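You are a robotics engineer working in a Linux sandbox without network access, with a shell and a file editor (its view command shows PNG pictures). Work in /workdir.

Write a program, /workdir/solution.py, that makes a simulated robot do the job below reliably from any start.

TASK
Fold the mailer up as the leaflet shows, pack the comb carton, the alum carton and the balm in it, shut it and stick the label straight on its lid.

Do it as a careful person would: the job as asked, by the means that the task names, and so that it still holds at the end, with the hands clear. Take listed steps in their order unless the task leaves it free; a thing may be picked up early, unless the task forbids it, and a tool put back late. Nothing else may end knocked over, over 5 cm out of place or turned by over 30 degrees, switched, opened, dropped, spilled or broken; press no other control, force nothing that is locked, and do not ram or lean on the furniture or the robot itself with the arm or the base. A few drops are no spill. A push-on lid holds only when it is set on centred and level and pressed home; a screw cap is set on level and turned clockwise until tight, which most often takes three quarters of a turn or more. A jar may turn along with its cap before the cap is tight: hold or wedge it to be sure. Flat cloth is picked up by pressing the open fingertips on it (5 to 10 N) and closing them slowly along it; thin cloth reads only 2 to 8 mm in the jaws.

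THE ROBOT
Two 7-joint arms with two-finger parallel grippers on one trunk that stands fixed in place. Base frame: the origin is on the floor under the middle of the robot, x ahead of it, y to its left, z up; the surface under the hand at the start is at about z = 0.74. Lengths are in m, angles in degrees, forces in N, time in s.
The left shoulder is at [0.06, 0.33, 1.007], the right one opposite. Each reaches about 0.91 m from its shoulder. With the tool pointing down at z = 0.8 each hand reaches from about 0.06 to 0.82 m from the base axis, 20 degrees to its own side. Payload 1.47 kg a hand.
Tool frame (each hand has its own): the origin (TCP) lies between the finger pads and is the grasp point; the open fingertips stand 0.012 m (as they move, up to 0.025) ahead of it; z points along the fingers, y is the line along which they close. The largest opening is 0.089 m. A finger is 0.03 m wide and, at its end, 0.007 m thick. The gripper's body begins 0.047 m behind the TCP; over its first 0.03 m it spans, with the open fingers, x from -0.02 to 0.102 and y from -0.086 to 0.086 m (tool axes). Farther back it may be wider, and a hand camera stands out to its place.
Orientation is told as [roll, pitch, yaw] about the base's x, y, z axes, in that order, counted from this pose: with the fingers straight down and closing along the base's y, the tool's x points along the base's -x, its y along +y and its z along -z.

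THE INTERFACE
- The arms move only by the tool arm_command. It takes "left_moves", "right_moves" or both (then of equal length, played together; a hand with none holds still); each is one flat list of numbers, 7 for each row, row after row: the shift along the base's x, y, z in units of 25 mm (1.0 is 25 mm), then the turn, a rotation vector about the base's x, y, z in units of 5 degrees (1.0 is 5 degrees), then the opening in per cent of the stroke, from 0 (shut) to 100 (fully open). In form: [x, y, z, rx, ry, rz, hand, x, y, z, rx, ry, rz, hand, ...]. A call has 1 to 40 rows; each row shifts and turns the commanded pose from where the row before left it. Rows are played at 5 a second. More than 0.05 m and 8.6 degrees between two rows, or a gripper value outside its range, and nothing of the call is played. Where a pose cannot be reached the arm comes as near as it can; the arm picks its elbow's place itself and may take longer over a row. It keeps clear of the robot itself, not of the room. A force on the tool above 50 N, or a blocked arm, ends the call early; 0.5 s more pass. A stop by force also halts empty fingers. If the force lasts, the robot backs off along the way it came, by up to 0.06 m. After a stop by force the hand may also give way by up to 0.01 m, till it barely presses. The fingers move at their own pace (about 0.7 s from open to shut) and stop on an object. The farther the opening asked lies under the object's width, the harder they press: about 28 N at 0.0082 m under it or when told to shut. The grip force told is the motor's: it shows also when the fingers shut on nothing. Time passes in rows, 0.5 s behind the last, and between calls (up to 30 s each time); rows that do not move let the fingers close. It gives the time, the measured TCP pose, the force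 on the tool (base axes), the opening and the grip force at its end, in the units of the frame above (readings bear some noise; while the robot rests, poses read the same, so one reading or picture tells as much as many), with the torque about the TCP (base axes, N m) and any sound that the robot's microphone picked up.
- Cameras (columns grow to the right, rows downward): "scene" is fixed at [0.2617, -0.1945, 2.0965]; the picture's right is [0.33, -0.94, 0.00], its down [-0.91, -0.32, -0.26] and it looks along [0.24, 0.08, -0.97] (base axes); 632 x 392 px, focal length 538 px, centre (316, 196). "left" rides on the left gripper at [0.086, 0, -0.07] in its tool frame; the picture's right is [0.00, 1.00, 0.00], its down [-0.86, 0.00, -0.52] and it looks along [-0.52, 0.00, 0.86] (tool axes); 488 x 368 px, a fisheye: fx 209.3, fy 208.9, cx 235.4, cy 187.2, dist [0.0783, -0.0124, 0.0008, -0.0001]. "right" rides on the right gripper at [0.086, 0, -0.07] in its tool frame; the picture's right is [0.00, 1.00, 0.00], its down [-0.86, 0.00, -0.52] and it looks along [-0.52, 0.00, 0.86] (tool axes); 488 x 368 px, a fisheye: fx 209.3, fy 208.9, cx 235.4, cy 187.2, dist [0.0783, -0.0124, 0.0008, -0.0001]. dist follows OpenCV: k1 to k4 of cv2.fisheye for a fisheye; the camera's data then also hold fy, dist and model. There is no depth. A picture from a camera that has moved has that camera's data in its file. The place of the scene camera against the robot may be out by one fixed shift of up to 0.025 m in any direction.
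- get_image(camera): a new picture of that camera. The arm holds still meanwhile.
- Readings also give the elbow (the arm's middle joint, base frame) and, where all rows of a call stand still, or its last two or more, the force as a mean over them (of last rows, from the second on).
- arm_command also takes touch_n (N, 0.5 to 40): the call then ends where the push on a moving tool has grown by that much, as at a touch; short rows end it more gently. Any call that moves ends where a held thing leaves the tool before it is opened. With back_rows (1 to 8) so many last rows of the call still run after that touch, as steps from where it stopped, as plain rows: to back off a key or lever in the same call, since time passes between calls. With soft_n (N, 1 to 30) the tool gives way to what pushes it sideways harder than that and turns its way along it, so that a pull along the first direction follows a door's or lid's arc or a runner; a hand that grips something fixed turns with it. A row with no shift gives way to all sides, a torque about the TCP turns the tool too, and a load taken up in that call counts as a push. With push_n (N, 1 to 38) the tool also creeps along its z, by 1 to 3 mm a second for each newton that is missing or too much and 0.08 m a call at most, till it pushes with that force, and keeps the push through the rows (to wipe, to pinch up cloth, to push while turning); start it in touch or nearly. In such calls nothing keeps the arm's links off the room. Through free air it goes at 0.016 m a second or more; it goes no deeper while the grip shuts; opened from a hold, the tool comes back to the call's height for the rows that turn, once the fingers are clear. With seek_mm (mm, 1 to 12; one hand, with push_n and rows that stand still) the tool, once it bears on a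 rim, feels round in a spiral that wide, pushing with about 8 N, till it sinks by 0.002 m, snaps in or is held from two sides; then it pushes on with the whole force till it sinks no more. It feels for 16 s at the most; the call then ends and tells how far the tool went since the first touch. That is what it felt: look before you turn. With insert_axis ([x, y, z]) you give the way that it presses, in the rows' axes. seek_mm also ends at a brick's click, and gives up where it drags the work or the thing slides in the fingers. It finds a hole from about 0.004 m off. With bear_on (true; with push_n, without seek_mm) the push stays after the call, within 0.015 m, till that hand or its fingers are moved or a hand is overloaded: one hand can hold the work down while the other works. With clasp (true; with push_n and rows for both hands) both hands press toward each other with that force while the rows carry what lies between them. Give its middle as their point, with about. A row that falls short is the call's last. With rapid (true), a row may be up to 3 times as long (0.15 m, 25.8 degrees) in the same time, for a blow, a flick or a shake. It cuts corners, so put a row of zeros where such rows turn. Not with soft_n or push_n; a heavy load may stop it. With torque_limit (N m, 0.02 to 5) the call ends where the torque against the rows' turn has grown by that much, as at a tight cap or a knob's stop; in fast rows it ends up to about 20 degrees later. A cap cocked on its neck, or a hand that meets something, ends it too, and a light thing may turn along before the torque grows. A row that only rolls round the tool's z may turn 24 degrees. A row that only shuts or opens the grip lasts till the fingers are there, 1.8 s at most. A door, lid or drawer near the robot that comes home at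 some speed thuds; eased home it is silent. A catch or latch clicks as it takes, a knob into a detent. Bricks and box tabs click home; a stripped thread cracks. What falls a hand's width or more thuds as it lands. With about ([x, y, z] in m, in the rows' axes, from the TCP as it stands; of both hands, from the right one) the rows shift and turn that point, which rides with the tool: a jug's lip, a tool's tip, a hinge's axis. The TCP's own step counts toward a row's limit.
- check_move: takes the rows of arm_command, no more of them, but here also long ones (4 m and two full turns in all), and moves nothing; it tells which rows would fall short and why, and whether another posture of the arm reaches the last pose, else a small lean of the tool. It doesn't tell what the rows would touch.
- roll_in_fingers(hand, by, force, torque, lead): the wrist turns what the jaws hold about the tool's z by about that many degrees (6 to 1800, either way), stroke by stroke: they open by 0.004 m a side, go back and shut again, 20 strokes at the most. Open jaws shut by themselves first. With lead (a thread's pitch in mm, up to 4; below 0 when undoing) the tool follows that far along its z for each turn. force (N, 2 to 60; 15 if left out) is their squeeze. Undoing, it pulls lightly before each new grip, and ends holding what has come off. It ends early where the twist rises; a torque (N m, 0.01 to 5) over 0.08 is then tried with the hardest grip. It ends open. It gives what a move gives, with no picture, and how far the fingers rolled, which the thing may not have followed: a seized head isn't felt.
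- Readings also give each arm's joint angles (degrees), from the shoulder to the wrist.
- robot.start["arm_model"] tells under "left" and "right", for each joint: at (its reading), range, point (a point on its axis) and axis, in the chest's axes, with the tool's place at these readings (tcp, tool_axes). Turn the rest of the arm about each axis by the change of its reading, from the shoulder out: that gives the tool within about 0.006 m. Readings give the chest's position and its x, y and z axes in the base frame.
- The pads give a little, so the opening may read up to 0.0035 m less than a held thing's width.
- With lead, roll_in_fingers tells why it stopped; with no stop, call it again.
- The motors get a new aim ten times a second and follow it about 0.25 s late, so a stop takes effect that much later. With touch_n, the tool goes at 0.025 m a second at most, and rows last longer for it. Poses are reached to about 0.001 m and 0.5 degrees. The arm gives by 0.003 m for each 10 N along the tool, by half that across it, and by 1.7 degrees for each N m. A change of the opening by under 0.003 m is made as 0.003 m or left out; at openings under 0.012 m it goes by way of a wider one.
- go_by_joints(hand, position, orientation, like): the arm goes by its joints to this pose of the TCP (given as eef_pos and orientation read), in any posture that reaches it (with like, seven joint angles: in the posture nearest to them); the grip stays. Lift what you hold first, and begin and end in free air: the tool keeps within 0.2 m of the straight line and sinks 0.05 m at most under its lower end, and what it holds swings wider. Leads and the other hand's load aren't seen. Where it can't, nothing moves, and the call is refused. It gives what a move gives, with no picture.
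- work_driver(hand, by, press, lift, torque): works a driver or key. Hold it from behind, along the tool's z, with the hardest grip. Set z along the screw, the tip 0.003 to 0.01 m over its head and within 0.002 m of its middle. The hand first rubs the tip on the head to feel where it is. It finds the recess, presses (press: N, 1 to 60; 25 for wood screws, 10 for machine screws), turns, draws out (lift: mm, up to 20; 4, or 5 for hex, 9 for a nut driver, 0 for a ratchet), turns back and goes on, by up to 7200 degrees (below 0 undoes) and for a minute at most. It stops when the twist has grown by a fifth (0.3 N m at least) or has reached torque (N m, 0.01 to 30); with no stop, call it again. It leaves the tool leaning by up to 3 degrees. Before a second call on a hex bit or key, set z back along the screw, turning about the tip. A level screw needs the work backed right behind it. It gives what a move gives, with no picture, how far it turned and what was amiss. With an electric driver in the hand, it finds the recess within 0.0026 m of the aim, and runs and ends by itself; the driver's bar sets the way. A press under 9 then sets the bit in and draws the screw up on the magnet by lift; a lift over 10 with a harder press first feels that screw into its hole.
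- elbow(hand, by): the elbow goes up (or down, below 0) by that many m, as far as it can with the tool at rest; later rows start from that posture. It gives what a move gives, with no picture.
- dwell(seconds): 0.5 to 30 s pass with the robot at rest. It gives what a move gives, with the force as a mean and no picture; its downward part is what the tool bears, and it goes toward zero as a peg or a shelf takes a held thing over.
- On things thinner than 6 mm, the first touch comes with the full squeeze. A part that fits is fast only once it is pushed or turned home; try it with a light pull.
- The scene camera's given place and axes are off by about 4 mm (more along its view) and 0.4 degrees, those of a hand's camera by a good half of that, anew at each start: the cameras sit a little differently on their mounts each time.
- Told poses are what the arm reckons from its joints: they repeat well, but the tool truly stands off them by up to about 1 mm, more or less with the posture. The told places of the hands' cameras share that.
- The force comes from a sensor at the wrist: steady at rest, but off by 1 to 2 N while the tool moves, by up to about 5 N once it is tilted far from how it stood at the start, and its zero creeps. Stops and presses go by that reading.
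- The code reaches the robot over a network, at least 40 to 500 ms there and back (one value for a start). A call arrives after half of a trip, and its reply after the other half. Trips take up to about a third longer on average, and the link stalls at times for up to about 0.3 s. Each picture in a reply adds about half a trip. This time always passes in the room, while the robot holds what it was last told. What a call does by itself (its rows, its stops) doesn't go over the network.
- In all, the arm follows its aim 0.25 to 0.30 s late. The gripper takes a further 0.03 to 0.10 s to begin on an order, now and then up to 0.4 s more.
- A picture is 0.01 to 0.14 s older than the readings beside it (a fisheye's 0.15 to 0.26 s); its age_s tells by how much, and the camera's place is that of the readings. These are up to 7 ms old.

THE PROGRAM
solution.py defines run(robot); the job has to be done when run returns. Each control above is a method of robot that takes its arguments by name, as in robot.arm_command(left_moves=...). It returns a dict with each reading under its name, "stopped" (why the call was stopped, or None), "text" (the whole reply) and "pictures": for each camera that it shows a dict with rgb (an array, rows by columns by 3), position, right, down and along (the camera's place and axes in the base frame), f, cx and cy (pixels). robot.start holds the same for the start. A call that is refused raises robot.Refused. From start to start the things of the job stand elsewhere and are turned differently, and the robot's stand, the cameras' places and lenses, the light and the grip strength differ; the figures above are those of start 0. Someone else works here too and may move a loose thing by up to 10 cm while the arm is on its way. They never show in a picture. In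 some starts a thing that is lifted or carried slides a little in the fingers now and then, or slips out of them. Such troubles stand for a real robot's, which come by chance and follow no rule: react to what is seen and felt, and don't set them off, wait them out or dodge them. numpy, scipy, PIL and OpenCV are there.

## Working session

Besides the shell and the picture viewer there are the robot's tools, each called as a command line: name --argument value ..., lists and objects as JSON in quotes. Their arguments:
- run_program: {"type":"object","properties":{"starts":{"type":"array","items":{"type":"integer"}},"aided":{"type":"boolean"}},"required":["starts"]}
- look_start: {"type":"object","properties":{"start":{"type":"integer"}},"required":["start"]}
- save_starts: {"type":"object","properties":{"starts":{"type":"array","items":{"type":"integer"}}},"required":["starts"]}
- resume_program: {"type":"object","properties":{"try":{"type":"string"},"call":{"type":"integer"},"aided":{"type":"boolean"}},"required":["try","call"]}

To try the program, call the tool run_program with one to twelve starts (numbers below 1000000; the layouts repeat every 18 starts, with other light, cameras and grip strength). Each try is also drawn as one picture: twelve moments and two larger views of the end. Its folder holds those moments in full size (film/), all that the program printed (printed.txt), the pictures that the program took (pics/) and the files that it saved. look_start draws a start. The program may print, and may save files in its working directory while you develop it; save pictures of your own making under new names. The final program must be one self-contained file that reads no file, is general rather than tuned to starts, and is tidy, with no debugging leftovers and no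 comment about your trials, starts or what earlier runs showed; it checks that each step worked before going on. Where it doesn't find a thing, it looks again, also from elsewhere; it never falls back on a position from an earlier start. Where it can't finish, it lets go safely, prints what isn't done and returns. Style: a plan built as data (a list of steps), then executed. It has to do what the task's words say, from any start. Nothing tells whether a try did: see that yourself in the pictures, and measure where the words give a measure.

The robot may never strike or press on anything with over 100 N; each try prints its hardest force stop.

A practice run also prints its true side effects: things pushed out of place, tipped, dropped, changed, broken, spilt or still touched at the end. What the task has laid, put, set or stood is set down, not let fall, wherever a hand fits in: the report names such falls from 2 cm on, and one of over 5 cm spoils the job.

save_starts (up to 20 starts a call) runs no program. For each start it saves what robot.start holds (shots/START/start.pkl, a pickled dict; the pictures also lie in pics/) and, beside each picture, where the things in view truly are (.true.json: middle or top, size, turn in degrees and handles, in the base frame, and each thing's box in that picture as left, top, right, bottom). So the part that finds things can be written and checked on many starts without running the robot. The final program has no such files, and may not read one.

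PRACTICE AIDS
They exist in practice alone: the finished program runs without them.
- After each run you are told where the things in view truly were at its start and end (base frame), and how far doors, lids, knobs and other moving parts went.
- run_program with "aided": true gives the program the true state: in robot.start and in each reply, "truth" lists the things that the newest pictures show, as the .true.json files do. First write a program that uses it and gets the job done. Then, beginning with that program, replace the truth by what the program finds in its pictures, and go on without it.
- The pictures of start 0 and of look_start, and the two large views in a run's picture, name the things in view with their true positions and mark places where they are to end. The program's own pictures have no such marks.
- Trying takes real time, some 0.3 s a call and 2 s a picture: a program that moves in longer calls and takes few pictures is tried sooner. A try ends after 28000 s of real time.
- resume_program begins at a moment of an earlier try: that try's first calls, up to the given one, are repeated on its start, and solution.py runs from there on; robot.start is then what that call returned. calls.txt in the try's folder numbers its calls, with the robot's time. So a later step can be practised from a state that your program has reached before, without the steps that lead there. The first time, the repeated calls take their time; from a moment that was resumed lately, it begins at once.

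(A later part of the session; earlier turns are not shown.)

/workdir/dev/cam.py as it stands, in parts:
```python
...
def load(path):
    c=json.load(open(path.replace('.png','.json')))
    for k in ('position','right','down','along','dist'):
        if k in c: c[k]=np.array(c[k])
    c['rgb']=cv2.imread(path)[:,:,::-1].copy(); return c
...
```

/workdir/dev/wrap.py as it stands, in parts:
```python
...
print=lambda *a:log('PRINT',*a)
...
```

```bash
cd /workdir/dev; cat wrap.py; for s in 60 67; do echo == $s; grep -n -B6 -A8 "left the tool\|slipped from" /workdir/runs/069*start$s/log.txt | cut -c1-220 | head -50; done; python - <<'E'
import pickle,glob
for s in (54,58,59,64,65):
    d=glob.glob(f'/workdir/runs/069*start{s}')[0]
    S=pickle.load(open(glob.glob(d+'/**/dev.pkl',recursive=True)[0],'rb'))['states']
    print(s,{k:v[0] for k,v in S.items() if k>=12})
E
```

```text
# ======== dev wrapper
import pickle as _pk, base64 as _b64, traceback as _tb, time as _time, sys as _sys
_LOG=open('log.txt','w')
def log(*a): _LOG.write(' '.join(map(str,a))+'\n'); _LOG.flush()
print=lambda *a:log('PRINT',*a)
def _r(v,n=0): return str(np.round(np.asarray(v,float),n).tolist() if n else np.round(np.asarray(v,float)).astype(int).tolist()).replace(' ','')
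_N={'front':('fw','mailer front wall'),'back':('bw','mailer back wall'),'lid':('l','mailer lid'),'flap':('tf','mailer tuck flap')}
for _s,_w in ((-1,'left'),(1,'right')):
    for _k,_a,_n in (('front ear','fe','front ear'),('back ear','be','back ear'),('wing','lw','lid wing'),('outer','ow','outer wall'),('top','wt','wall top'),('inner','iw','inner wall')): _N[_k,_s]=(_w[0]+_a,f'mailer {_w} {_n}')
class _Spy:
    def __init__(s,r,n): s._r=r; s.n=n; s.T={}; s.at={}; s.Refused=r.Refused; s.start=r.start; s.take(r.start); s.last=r.start
    def take(s,r):
        for t in r.get('truth',[]): s.T[t['name']]=t; s.at[t['name']]=s.n
    def __getattr__(s,k):
        f=getattr(s._r,k)
        def g(**kw):
            try: r=f(**kw)
            except s.Refused as e: log('   refused',s.n,k,kw.get('hand'),str(e)[:130]); raise
            s.n+=1; s.take(r); s.last={**s.last,**r}
            if VERB>1 and k=='arm_command': log('   ',s.n,*[f"{h.name[0]}{_r(JOB.box.local(h.tips()),1)}F{_r(JOB.box.R.T@h.force)}" for h in [setattr(JOB.rig,'reply',{**JOB.rig.reply,**r})][:0]+list(JOB.hands.values())],{a:b for a,b in kw.items() if a in('push_n','touch_n')} or '','M' if 'now the measured' in r['text'] else '')
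            if r.get('heard'): log('   heard',r['heard'],'at',s.n)
            if r.get('stopped'): log('   stop',s.n,r['stopped'][:90])
            return r
        return g
def _say(job):
    r=SPY.last
    for h in job.hands.values(): log('    ',h.name[0],_r(h.pose.p),_r(r[h.name+'_orientation']),'F',_r(h.force),'w',round(h.pose.w,1),'q',_r(r[h.name+'_joint angles']))
    log('    ',[l[:230] for l in r['text'].split('\n') if l.strip() and not l.startswith(('left_','right_','time','chest','left j','right j','stopped'))])
def _cmp(job,tag='',full=False,est=None):
    m=SPY.T.get('mailer'); e=est or job.mailer
    if not m: return log(' ',SPY.n,tag,_r([e['x'],e['y'],e['yaw']]))
    d=np.array([e['x']-m['centre'][0]*1000,e['y']-m['centre'][1]*1000,wrap(e['yaw']-m['yaw'])]); o=[]
    for k,(a,n) in _N.items():
        if n in SPY.T and SPY.at[n]>=SPY.n-2:
            t=SPY.T[n]['now']
            if abs(t-e.get(k,0))>(4 if k in('front','back','lid') else 10) or abs(t-_SH.get(k,0))>(6 if not full else 2): o.append(f"{a}={t:.0f}/{e.get(k,0):.0f}"); _SH[k]=t
    if o or full or np.abs(d[:2]).max()>1.6 or abs(d[2])>1.1 or m['tilt']>1: log(' ',SPY.n,tag,_r([e['x'],e['y'],e['yaw']]),'err',_r(d,1),*o,*([f"tilt{m['tilt']}"] if m['tilt']>1 else []))
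    _ERR.append(np.abs(d))
_SH={}; _ERR=[]
def _dump(job):
    d={k:v for k,v in job.__dict__.items() if k in('mailer','folds','cameras','room','feeder')}; d['lifted']=set(job.lifted)
    d=dict(d,cameras={k:c.__dict__ for k,c in job.cameras.items()},room=job.room and {k:((v.clip(-254,254)/2).round().astype(np.int8)) for k,v in job.room.__dict__.items() if k!='grid'},feeder=job.feeder and job.feeder.__dict__,
           goods={g.name:f and f.__dict__ for g,f in job.goods.items()},hands={s:dict(holds=h.holds,carries=h.carries and tuple(h.carries),zero=h.zero,aim=tuple(h.aim)) for s,h in job.hands.items()})
    return _pk.loads(_pk.dumps(d))
def _new(c,d): o=c.__new__(c); o.__dict__.update(d); return o
def _load(job,d):
    d=dict(d); H=d.pop('hands'); G=d.pop('goods'); job.__dict__.update(d)
    job.cameras={k:_new(Camera,v) for k,v in d['cameras'].items()}; job.room=_new(Room,{**{k:v.astype(float)*(2 if v.dtype==np.int8 else 1) for k,v in d['room'].items()},'grid':Grid(550,0,450,750,4)}); job.feeder=d['feeder'] and _new(Frame,d['feeder'])
    job.goods={g:G[g.name] and _new(Frame,G[g.name]) for g in GOODS if g.name in G}
    job.lifted=set(d.get('lifted',()))
    for g in GOODS:
        if g.name in d.get('packed',()): job.goods.pop(g)
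    for s,h in job.hands.items(): h.__dict__.update(H[s]); h.aim=Pose(*h.aim); h.carries=h.carries and Pose(*h.carries)
_look=Job.look
def _look2(job,*a,**k):
    before=dict(mailer=dict(job.mailer),folds=dict(job.folds),args=a,cameras={k:c.__dict__ for k,c in job.cameras.items()})
    try: return _look(job,*a,**k)
    finally:
        _LOOKS.append(dict(before,n=SPY.n,after=dict(job.mailer),T={k:v for k,v in SPY.T.items() if SPY.at[k]>=SPY.n-1},eyes=[v.told_eye for v in job.views]))
        c,d=agreement(MAILER,job.mailer,job.views); _cmp(job,f'look {c}/{d}',c<60 or d>c/8)
Job.look=_look2; _LOOKS=[]
_need=need
def need(c,m):
    if not c: log('  NEED',SPY.n,m,'<',*[f'{f.name}:{(f.line or "")[:0]}{f.lineno}' for f in _tb.extract_stack()[-5:-1]]); _say(JOB)
    _need(c,m)
def _trace(name,after):
    f=globals()[name]
    def g(*a,**k): r=f(*a,**k); after(r,*a); return r
    globals()[name]=g
def _ferr(f,n,k):
    t=SPY.T.get(n)
    return None if f is None else _r([*(f.origin[:2]-np.array(t['centre'][:2])*1000),(f.yaw-t['yaw']+k/2)%k-k/2]) if t else _r([*f.origin[:2],f.yaw])
_trace('find_good',lambda r,g,*a:log('  found',g.name[:4],_ferr(r,g.name,180 if g!=BALM else 1)) if VERB else 0)
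_trace('find_feeder',lambda r,*a:log('  found label',_ferr(r,'label',360)))
_trace('set_aside',lambda r,job,g,a:log('  aside',g.name,_r(job.goods[g].origin[:2])))
_trace('steer',lambda r,job,s,c,route:log('  steer',s,c,'to',_r(route[-1]),'via',_r(route[len(route)//3]),'got',_r([job.mailer[k] for k in('x','y','yaw')])))
def tr(tag,*extra): _cmp(JOB,tag+' '+' '.join(map(str,extra))+' '+' '.join(h.name[0].upper()+_r(JOB.box.R.T@h.force) for h in JOB.hands.values() if np.linalg.norm(h.force)>2.5),True)
def pk(tag,*extra):
    if not SPY.T: return
    for c in ('scene','left','right'):
        SPY.get_image(camera=c)
        if all(SPY.at.get(k,0)>SPY.n-3 for k in ('mailer','mailer back wall','mailer lid','mailer tuck flap')+(('label',) if 'label' in JOB.lifted else ())): break
    m=SPY.T['mailer']; B=Frame(m['centre'][0]*1000,m['centre'][1]*1000,m['yaw']); o=[]
    for k in ('back','lid','flap')+((('wing',-1),('wing',1)) if JOB.folds.get('flap') else ())+((('top',-1),('inner',-1),('top',1),('inner',1))+('front',('outer',-1),('outer',1)) if 'click' in tag else ()):
        a,n=_N[k]
        if SPY.at.get(n,0)>SPY.n-3 and 'label' not in JOB.lifted: o.append(f"{a}={SPY.T[n]['now']:.0f}")
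    if 'label' in JOB.lifted: t=SPY.T['label']; o.append(f"lab{_r(B.local(np.array(t['centre'])*1000))} {wrap(t['yaw']-m['yaw'])} tilt{t['tilt']}")
    log('  ',SPY.n,'PK',tag,*extra,*o,'off',_r([*JOB.box.local(B.origin)[:2],wrap(B.yaw-JOB.box.yaw)]),*([f"tilt{m['tilt']}"] if m['tilt']>1 else []),*(h.name[0].upper()+_r(JOB.box.R.T@h.force,1) for h in JOB.hands.values() if np.linalg.norm(h.force)>1.5))
def run(robot):
    global SPY,JOB,OFFSET,FIRST,LAST,STATE
    if RESUMES: OFFSET,FIRST,LAST,_,STATE=min(RESUMES,key=lambda r:np.abs(np.array(r[3])-1000*np.array([robot.start[h+'_eef_pos'] for h in('left','right')])).sum())
    SPY=_Spy(robot,OFFSET); states={}; T0=_time.time()
    if STATE:
        import zlib
        job=JOB=Job.__new__(Job); job.rig=Rig(SPY); job.hands=dict(zip(SIDES,job.rig.hands)); job.views=[]; _load(job,_pk.loads(zlib.decompress(_b64.b64decode(STATE))))
    else: job=JOB=Job(SPY)
    try:
        for i,step in list(enumerate(PLAN))[FIRST:LAST]:
            states[i]=(SPY.n,_dump(job)); n0=SPY.n
            if VERB: log('==',i,step.aim,'@',SPY.n)
            ok=carry_out(job,step); _cmp(job,f'<{i} {step.action.__name__} @{n0}',True)
            if i==0: log('  mounts',*[_r(c.mount,2) for c in job.cameras.values()],'stations',*[_r(best_place(job.room,s)[:2]) for s in STATIONS])
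            if not ok: log('FAILED',i,step.aim); break
        else: states[i+1]=(SPY.n,_dump(job)); log('END',SPY.n,'t',round(SPY.last['time']),'max err',_r(np.max(_ERR,0),1) if _ERR else '')
    except Exception: log(_tb.format_exc()[-900:])
    log('wall',_time.strftime('%H:%M',_time.gmtime(T0)),_time.strftime('%H:%M',_time.gmtime()),'cpu',round(_time.process_time()))
    _pk.dump(dict(states=states,looks=_LOOKS),open('dev.pkl','wb'))
== 60
1-variant 6 (35, 41, 3, -80)
2-  found label [1,3,-1]
3-  38 <0 survey @0 [312,-37,-110] err [0.1,1.0,0.2]
4-  mounts [0.47,1.38,-4.32,0.01,-0.07,0.05] [-2.76,0.34,-2.73,-0.03,-0.32,0.12] stations [320,-5] [455,0] [410,0]
5:   stop 47 stopped in row 3 (left hand): the held thing left the tool; the commanded pose is now the 
6-  54 steered [-188.0,-0.4,0.0] L[1,2,3] [318,-7,-91] err [0.6,-0.3,0.3]
7-  steer -1 -1 to [320,-5,-90] via [316,-21,-100] got [318,-7,-91]
8-  59 <1 bring_to @38 [318,-6,-91] err [0.9,0.7,0.2]
9-  76 look 142/2 [318,-5,-91] err [0.5,2.1,-0.1]
10-  89 look 192/4 [317,-6,-91] err [1.1,0.6,-0.4] bw=14/14
11-  89 <2 start_back_wall @59 [317,-6,-91] err [1.1,0.6,-0.4]
12-  118 look 158/0 [316,-7,-92] err [1.1,-0.5,0.4] bw=68/68
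13-  118 <3 fold_back_wall @89 [316,-7,-92] err [1.1,-0.5,0.4]
14:   stop 119 stopped in row 1 (left hand): the held thing left the tool; the commanded pose is now the 
15-  138 look 193/0 [445,4,-87] err [0.9,1.7,0.5]
16-  138 steered [189.2,-2.1,0.2] R[-1,-1,3] [445,4,-87] err [0.9,1.7,0.5] bw=63/62
17-  142 steered [186.8,-1.9,0.3] R[-1,1,2] [455,-2,-90] err [1.0,-0.2,0.3]
18-  steer 1 -1 to [455,0,-90] via [386,-3,-91] got [455,-2,-90]
19-  147 look 236/1 [455,0,-90] err [0.9,1.7,0.3]
20-  147 <4 bring_to @118 [455,0,-90] err [0.9,1.7,0.3]
21-  155 look 338/2 [455,0,-90] err [1.1,1.9,0.4]
22-  176 look 104/3 [461,-1,-88] err [2.0,2.2,-0.3] fw=17/17
23-  184 look 134/4 [470,-1,-83] err [2.1,0.8,0.0] fw=43/43
24-  184 <5 start_front_wall @147 [470,-1,-83] err [2.1,0.8,0.0]
25-  213 look 146/0 [472,0,-81] err [0.7,-0.1,0.3] fw=72/73
26-  213 <6 fold_front_wall @184 [472,0,-81] err [0.7,-0.1,0.3]
27:   stop 214 stopped in row 1 (left hand): the held thing left the tool; the commanded pose is now the 
28-  234 steered [185.3,-0.9,0.1] R[0,-3,5] [408,0,-90] err [-0.3,-0.2,0.4]
29-  steer 1 -1 to [410,0,-90] via [401,0,-81] got [408,0,-90]
30-  239 <7 bring_to @213 [408,1,-90] err [-0.1,0.8,0.4]
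31-  256 look 196/0 [409,2,-90] err [0.8,2.1,0.2]
32-  267 look 107/2 [409,2,-90] err [0.1,1.9,0.2] rbe=76/82
33-  267 <8 fold_back_ear @239 [409,2,-90] err [0.1,1.9,0.2] bw=57/57
34:   stop 268 stopped in row 1 (left hand): the held thing left the tool; the commanded pose is now the 
35-  276 look 228/2 [409,2,-90] err [0.7,1.7,0.4]
36-  284 look 133/0 [409,2,-89] err [0.4,0.3,0.7] fw=90/90
37-  296 look 144/0 [410,3,-89] err [0.7,0.8,-0.3] rfe=84/82
38-  296 <9 fold_front_ear @267 [410,3,-89] err [0.7,0.8,-0.3]
39-  307 look 280/3 [410,4,-90] err [1.3,1.7,0.2] fw=72/73
40-  316 look 216/0 [410,4,-90] err [0.5,2.2,0.1]
41-  321 look 156/3 [411,4,-90] err [0.8,2.1,0.4]
42-  327 look 119/2 [411,4,-89] err [0.8,2.1,0.5] lbe=76/80
43-  327 <10 fold_back_ear @296 [411,4,-89] err [0.8,2.1,0.5]
44:   stop 328 stopped in row 1 (right hand): the held thing left the tool; the commanded pose is now the
45-  336 look 191/2 [410,4,-90] err [1.0,1.7,0.3]
46-  346 look 122/0 [411,2,-89] err [0.2,1.1,0.7] fw=89/89
47-  352 look 146/0 [412,2,-90] err [0.5,2.4,0.5]
48-  358 look 127/0 [411,2,-89] err [0.4,2.1,0.6] lfe=82/82
49-  358 <11 fold_front_ear @327 [411,2,-89] err [0.4,2.1,0.6]
50-INJECT tilt 35
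== 67
12-  123 look 154/0 [360,32,-91] err [1.5,-1.0,0.3] bw=13/13
13-  123 <2 start_back_wall @93 [360,32,-91] err [1.5,-1.0,0.3]
14-  135 look 128/0 [360,33,-90] err [1.6,-1.1,0.8]
15-  145 look 61/0 [359,31,-91] err [1.1,-2.6,0.4]
16-  154 look 167/0 [359,31,-91] err [1.8,-2.6,0.3] bw=67/68
17-  154 <3 fold_back_wall @123 [359,31,-91] err [1.8,-2.6,0.3]
18:   stop 155 stopped in row 1 (left hand): the held thing left the tool; the commanded pose is now the 
19-  163 look 207/0 [359,33,-91] err [1.8,-1.4,0.4]
20-   stop 168 stopped in row 7 (left hand): the force on the tool changed by as much as was asked; the c
21-  171 look 222/0 [403,17,-92] err [2.0,-1.9,0.4]
22-  171 steered [-188.1,-2.3,1.7] L[0,1,6] [403,17,-92] err [2.0,-1.9,0.4] bw=64/65
23-  steer -1 -1 to [480,0,-90] via [419,16,-90] got [403,17,-92]
24-  176 look 288/0 [403,18,-92] err [1.9,-0.8,0.4]
25-  184 look 267/0 [403,18,-92] err [1.9,-1.0,0.4]
26:   stop 188 stopped in row 3 (left hand): the held thing left the tool; the commanded pose is now the 
27-  193 look 224/1 [475,-1,-92] err [2.2,-1.7,0.2]
28-  193 steered [-186.4,-1.8,0.3] L[0,-3,7] [475,-1,-92] err [2.2,-1.7,0.2]
29-  197 look 205/1 [482,0,-90] err [1.6,-2.2,0.0]
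30-  197 steered [-187.4,-2.2,0.4] L[-1,0,6] [482,0,-90] err [1.6,-2.2,0.0]
31-  steer -1 -1 to [480,0,-90] via [441,9,-91] got [482,0,-90]
32-  202 look 276/1 [482,1,-90] err [1.7,-0.7,0.1]
33-  202 <4 bring_to @154 [482,1,-90] err [1.7,-0.7,0.1]
34-  230 look 109/4 [488,0,-88] err [2.7,0.4,0.1] fw=16/17
35-  238 look 144/3 [497,1,-82] err [2.7,-0.1,-0.3] fw=43/43
36-  238 <5 start_front_wall @202 [497,1,-82] err [2.7,-0.1,-0.3] bw=61/61
37-  247 look 273/1 [493,1,-82] err [2.2,-0.8,0.3]
38-  258 look 90/0 [494,0,-81] err [3.3,-1.5,0.6]
39-  266 look 157/0 [501,1,-80] err [1.6,-1.5,0.3] fw=72/72
40-  266 <6 fold_front_wall @238 [501,1,-80] err [1.6,-1.5,0.3]
41:   stop 267 stopped in row 1 (left hand): the held thing left the tool; the commanded pose is now the 
42-  275 look 213/0 [500,3,-80] err [1.8,-1.4,0.4]
43:   stop 280 stopped in row 3 (left hand): the held thing left the tool; the commanded pose is now the 
44-  288 look 221/0 [460,-2,-87] err [1.2,-2.3,0.0]
45-  288 steered [-188.5,-0.2,0.4] L[-1,2,3] [460,-2,-87] err [1.2,-2.3,0.0]
46-  292 look 222/0 [450,-1,-90] err [0.6,-2.0,0.1]
47-  292 steered [-188.7,-0.2,0.2] L[1,0,4] [450,-1,-90] err [0.6,-2.0,0.1]
48-  steer -1 -1 to [450,0,-90] via [495,1,-85] got [450,-1,-90]
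49-  297 <7 bring_to @266 [450,0,-90] err [0.5,-0.9,0.2]
50-  320 look 107/2 [450,-1,-90] err [1.2,-1.9,-0.0]
51-  326 look 103/2 [450,1,-90] err [1.3,-0.1,-0.1] rbe=76/80
52-  326 <8 fold_back_ear @297 [450,1,-90] err [1.3,-0.1,-0.1] bw=56/58
53:   stop 327 stopped in row 1 (left hand): the held thing left the tool; the commanded pose is now the 
54-  344 look 142/0 [451,1,-90] err [0.9,-0.7,0.3] fw=90/90
55-  356 look 102/0 [450,7,-90] err [0.9,-0.8,0.4] rfe=79/82
56-  356 <9 fold_front_ear @326 [450,7,-90] err [0.9,-0.8,0.4]
57-  367 look 269/2 [451,9,-90] err [1.1,0.8,-0.0] fw=72/73
58-  387 look 128/2 [452,9,-90] err [1.1,0.4,0.1] lbe=76/82
59-  387 <10 fold_back_ear @356 [452,9,-90] err [1.1,0.4,0.1]
60:   stop 388 stopped in row 1 (right hand): the held thing left the tool; the commanded pose is now the
61-  404 look 114/0 [452,9,-89] err [1.0,1.1,0.6] fw=90/90
54 {12: 438, 13: 469, 14: 517, 15: 532, 16: 566, 17: 643, 18: 667, 19: 695, 20: 726, 21: 756, 22: 803, 23: 847, 24: 887}
58 {12: 401, 13: 470, 14: 517, 15: 532, 16: 568, 17: 600, 18: 624, 19: 653, 20: 682, 21: 713, 22: 761, 23: 801, 24: 831}
59 {12: 409, 13: 480, 14: 528, 15: 543, 16: 578}
64 {12: 357, 13: 427, 14: 472, 15: 487, 16: 530, 17: 553, 18: 577, 19: 606, 20: 635, 21: 665, 22: 711, 23: 752, 24: 788}
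65 {12: 385, 13: 417, 14: 502, 15: 517, 16: 560, 17: 583, 18: 607, 19: 637, 20: 667, 21: 698, 22: 745, 23: 786, 24: 816}
```

```bash
cd /workdir/dev; for s in 60 67; do echo == $s; grep -A14 "INJECT tilt" /workdir/runs/069*start$s/log.txt | cut -c1-200 | head -18; done; echo; grep -h " tilted\| raised" /workdir/runs/069*/log.txt | sed 's/\[[0-9]*,[-0-9]*,[-0-9]*\] err \[[^]]*\]//' | cut -c1-150
```

```text
== 60
INJECT tilt 35
   stop 365 stopped in row 3 (right hand): the held thing left the tool; the commanded pose is now the
  NEED 365 the load slipped from the fingers < _go:2004 go:743 move:675 play:691
     l [394,221,796] [40,0,-180] F [1,0,0] w 0.0 q [-8,3,7,151,62,46,-52]
     r [367,-61,808] [0,-21,91] F [0,0,0] w 3.2 q [31,1,8,149,47,23,86]
     []
PRINT Trying to roll and lock the left side: the load slipped from the fingers.
  377 look 363/0 [408,-6,-89] err [0.1,1.6,0.1]
  382 look 284/0 [408,-6,-89] err [0.2,2.2,0.3] fw=72/73
  392 look 220/0 [410,-7,-89] err [1.0,1.7,0.4] fw=90/90
  396 tilted   [410,-7,-89] err [2.0,3.7,0.4] fw=77/90 bw=60/60 row=7/0 tilt17
  397 raised  R[1,0,4] [410,-7,-89] err [0.0,1.7,1.4] fw=90/90 low=32/1 lwt=8/-1 liw=8/-1 row=1/0
  398 rolled 140 R[2,-1,5] [410,-7,-89] err [1.0,0.7,0.4] lfe=90/82 lbe=90/80 low=90/1 lwt=34/-1 liw=13/-1
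  399 rolled 185 R[2,-1,5] [410,-7,-89] err [1.0,1.7,0.4] low=89/1 lwt=80/-1 liw=11/-1
  403 pinched 9.2 L[0,0,-3] R[-1,0,4] [410,-7,-89] err [0.0,-0.3,0.4] low=90/1 lwt=70/-1 liw=110/-1
--
INJECT tilt 41
  445 tilted  L[-4,1,4] R[4,0,3] [410,-7,-88] err [-0.0,-7.5,-0.2] row=-14/0 rwt=20/0 riw=27/0 tilt12
== 67
INJECT tilt 38
  423 tilted   [451,9,-89] err [0.9,4.3,0.9] fw=80/90 bw=59/59 tilt10
  424 raised  R[0,0,2] [451,9,-89] err [-1.1,1.3,0.9] fw=90/90
  425 rolled 140 R[0,0,3] [451,9,-89] err [-0.1,2.3,0.9]
  426 rolled 185 R[0,0,3] [451,9,-89] err [-0.1,2.3,0.9]
  430 pinched 2.9 L[3,1,-3] R[-3,0,4] [451,9,-89] err [-0.1,0.3,0.9] lfe=89/82
  430 pushed  L[3,1,-3] R[-3,0,4] [451,9,-89] err [-0.1,0.3,0.9]
  NEED 431 the side wall did not roll together < run:1977 carry_out:1854 roll_side:1401 seat_tab:1386
     l [429,90,855] [0,11,-179] F [0,0,0] w 30.0 q [27,0,8,141,-13,32,46]
     r [408,-49,793] [0,-15,90] F [0,1,3] w 2.9 q [31,10,5,140,29,24,100]
     []
PRINT Trying to roll and lock the left side: the side wall did not roll together.
  443 look 339/0 [453,7,-89] err [1.2,-0.4,0.1] lfe=83/82
  448 look 247/1 [453,8,-89] err [1.2,0.6,0.1] fw=72/73
  458 look 195/0 [455,6,-89] err [1.1,1.1,0.1] fw=89/90

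  445 tilted    fw=79/91 low=2/0 row=7/0 tilt14
  446 raised    fw=90/91 low=31/0 lwt=9/0 liw=8/0 row=1/0
  491 tilted  L[0,1,4]  row=5/0 rwt=3/0 riw=2/0 tilt16
  492 raised  L[-1,1,4]  row=48/0 rwt=7/0 riw=6/0
  465 tilted  L[-5,1,2] R[7,-1,-1]  fw=82/90 low=-11/0 lwt=14/0 liw=16/0 row=6/0 tilt11
  466 raised  L[-2,1,3] R[5,-2,4]  fw=90/90 low=-0/0 lwt=12/0 liw=61/0 row=1/0
  423 tilted  L[-3,2,0] R[3,-1,0]  fw=79/89 low=6/0 lwt=9/0 liw=8/0 tilt11
  424 raised  R[4,0,5]  fw=90/89 low=2/0 lwt=23/0 liw=43/0 tilt2
  473 tilted    fw=76/90 bw=59/60 lwt=34/19 liw=75/3 row=7/0 tilt18
  474 raised    fw=90/90 lfe=85/82 lwt=34/19 liw=75/3 row=1/0
  527 tilted    fw=73/90 low=2/56 liw=23/3 row=20/0 tilt20
  528 raised  R[2,-1,4]  fw=89/90 low=2/56 liw=23/3 row=19/0
  566 tilted    fw=72/90 lwt=23/45 liw=24/-0 rfe=77/82 row=21/0 tilt20
  567 raised    fw=89/90 low=11/1 lwt=31/45 liw=40/-0 row=21/0
  603 tilted    fw=73/89 low=4/18 liw=40/4 row=21/0 tilt20
  604 raised  R[0,0,3]  fw=89/89 low=7/18 liw=42/4 row=21/0
  419 tilted  L[-5,1,2] R[5,-2,0]  fw=82/90 lwt=13/0 liw=13/0 tilt9
  420 raised  L[-9,-2,13] R[12,-3,6]  fw=90/90 lwt=1/0 liw=59/0
  457 tilted    fw=77/90 bw=60/61 lwt=-0/30 liw=32/0 row=7/0 tilt17
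  458 raised  R[0,0,3]  fw=89/90 low=13/-1 lwt=7/30 liw=54/0 row=1/0
  408 tilted    fw=82/90 row=4/0 tilt8
  409 raised  R[1,0,2]  fw=90/90 row=1/0
  445 tilted    fw=76/90 row=7/0 tilt17
  446 raised  R[1,0,4]  fw=90/90 low=31/-1 lwt=10/-1 liw=9/-1 row=1/0
  491 tilted  L[0,0,4]  tilt18
  492 raised  L[-2,-1,6]  row=49/0 rwt=7/0 riw=6/0
  416 tilted    fw=84/89 row=4/0 tilt7
  417 raised  R[0,-1,3]  fw=90/89 row=1/0
  454 tilted    fw=77/90 bw=60/60 lfe=84/82 row=7/0 tilt17
  455 raised  R[1,-1,4]  fw=90/90 low=31/0 lwt=9/-0 liw=8/-0 row=1/0
  501 tilted  L[0,0,4]  row=4/0 rwt=2/0 riw=2/0 tilt17
  502 raised  L[-1,-1,6]  rfe=85/82 row=50/0 rwt=7/0 riw=6/0
  396 tilted    fw=77/90 bw=60/60 row=7/0 tilt17
  397 raised  R[1,0,4]  fw=90/90 low=32/1 lwt=8/-1 liw=8/-1 row=1/0
  445 tilted  L[-4,1,4] R[4,0,3]  row=-14/0 rwt=20/0 riw=27/0 tilt12
  446 raised  L[-4,0,4]  row=17/0 rwt=22/0 riw=55/0
  499 tilted  L[1,-1,4]  rfe=85/82 rbe=76/82 riw=65/1 tilt22
  500 raised  L[-1,-1,5]  riw=65/1
  551 tilted  L[1,0,3]  row=67/51 rwt=43/46 riw=42/1 tilt22
  552 raised  L[-2,0,6]  rfe=84/82 row=42/51 rwt=39/46 riw=42/1
  602 tilted    row=70/50 rwt=41/46 riw=35/1 tilt22
  603 raised  L[-1,0,4]  row=45/50 rwt=38/46 riw=37/1
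  651 tilted  L[0,-1,3]  rfe=86/82 rwt=29/47 riw=73/2 tilt22
  652 raised  L[0,0,4]  row=41/51 rwt=29/47 riw=73/2
  410 tilted  L[-6,1,1] R[7,-1,-1]  fw=85/90 bw=58/59 low=-11/0 lwt=14/0 liw=14/0 row=4/0 tilt7
  411 raised  L[-11,-3,14] R[14,-5,9]  fw=90/90 low=-0/0 lwt=1/0 liw=58/0 row=1/0
  449 tilted    fw=77/90 lwt=0/32 liw=33/1 row=8/0 tilt17
  450 raised  R[2,0,5]  fw=90/90 low=13/-1 lwt=8/32 liw=56/1 row=1/0
  502 tilted    fw=77/91 lfe=84/82 liw=76/1 row=7/0 tilt17
  503 raised  R[1,-2,6]  fw=90/91 liw=76/1 row=1/0
  556 tilted    fw=72/90 lfe=84/82 low=10/23 liw=27/5 rfe=76/82 row=21/0 tilt20
  557 raised  R[1,0,3]  fw=89/90 low=14/23 lwt=29/20 liw=30/5 row=21/0
  606 tilted    fw=74/90 lfe=96/82 low=8/21 liw=40/10 row=19/0 tilt19
  607 raised  R[1,-1,5]  fw=90/90 lfe=96/82 low=8/21 liw=40/10 row=18/0
  384 tilted  L[-5,1,1] R[4,-1,-1]  fw=80/90 low=4/0 lwt=13/0 liw=12/0 tilt10
  385 raised  L[-2,1,2] R[4,0,6]  fw=90/90 low=1/0 lwt=21/0 liw=48/0
  472 tilted  L[-4,-1,0] R[3,1,2]  row=-21/0 rwt=21/0 riw=32/0 tilt11
  473 raised  L[-1,-1,3]  row=0/0 rwt=5/0 riw=21/0
  509 tilted  L[1,0,3]  rfe=84/82 row=-5/9 riw=21/4 tilt23
  510 raised  L[-4,-1,7]  row=33/9 rwt=14/4 riw=37/4
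  559 tilted    rfe=85/82 rwt=34/19 riw=75/3 tilt22
  560 raised  L[-1,0,4]  rwt=34/19 riw=75/3
  609 tilted  L[1,-1,3]  row=41/51 rwt=32/-1 riw=75/-1 tilt22
  610 raised  L[-1,-1,4]  row=41/51 rwt=32/-1 riw=75/-1
  661 tilted    riw=31/2 tilt22
  662 raised  L[-2,0,2]  riw=31/2
  364 tilted    fw=82/89 row=3/0 tilt8
  365 raised    fw=89/89 row=1/0
  402 tilted    fw=76/90 row=7/0 tilt17
  403 raised  R[1,-1,4]  fw=90/90 low=32/1 lwt=9/-0 liw=8/-1 row=1/0
  449 tilted  L[0,1,2]  row=4/0 rwt=2/0 tilt17
  450 raised  L[-2,0,5]  row=49/0 rwt=7/0 riw=6/0
  392 tilted    fw=79/90 low=3/0 row=6/0 tilt13
  393 raised    fw=90/90 low=31/0 lwt=9/0 liw=8/0 row=1/0
  440 tilted  L[0,1,3]  tilt12
  441 raised  L[-2,-1,6] 
  476 tilted    tilt22
  477 raised  L[-1,0,4]  rfe=85/82 row=50/1 rwt=7/0 riw=6/0
  423 tilted    fw=80/90 bw=59/59 tilt10
  424 raised  R[0,0,2]  fw=90/90
```

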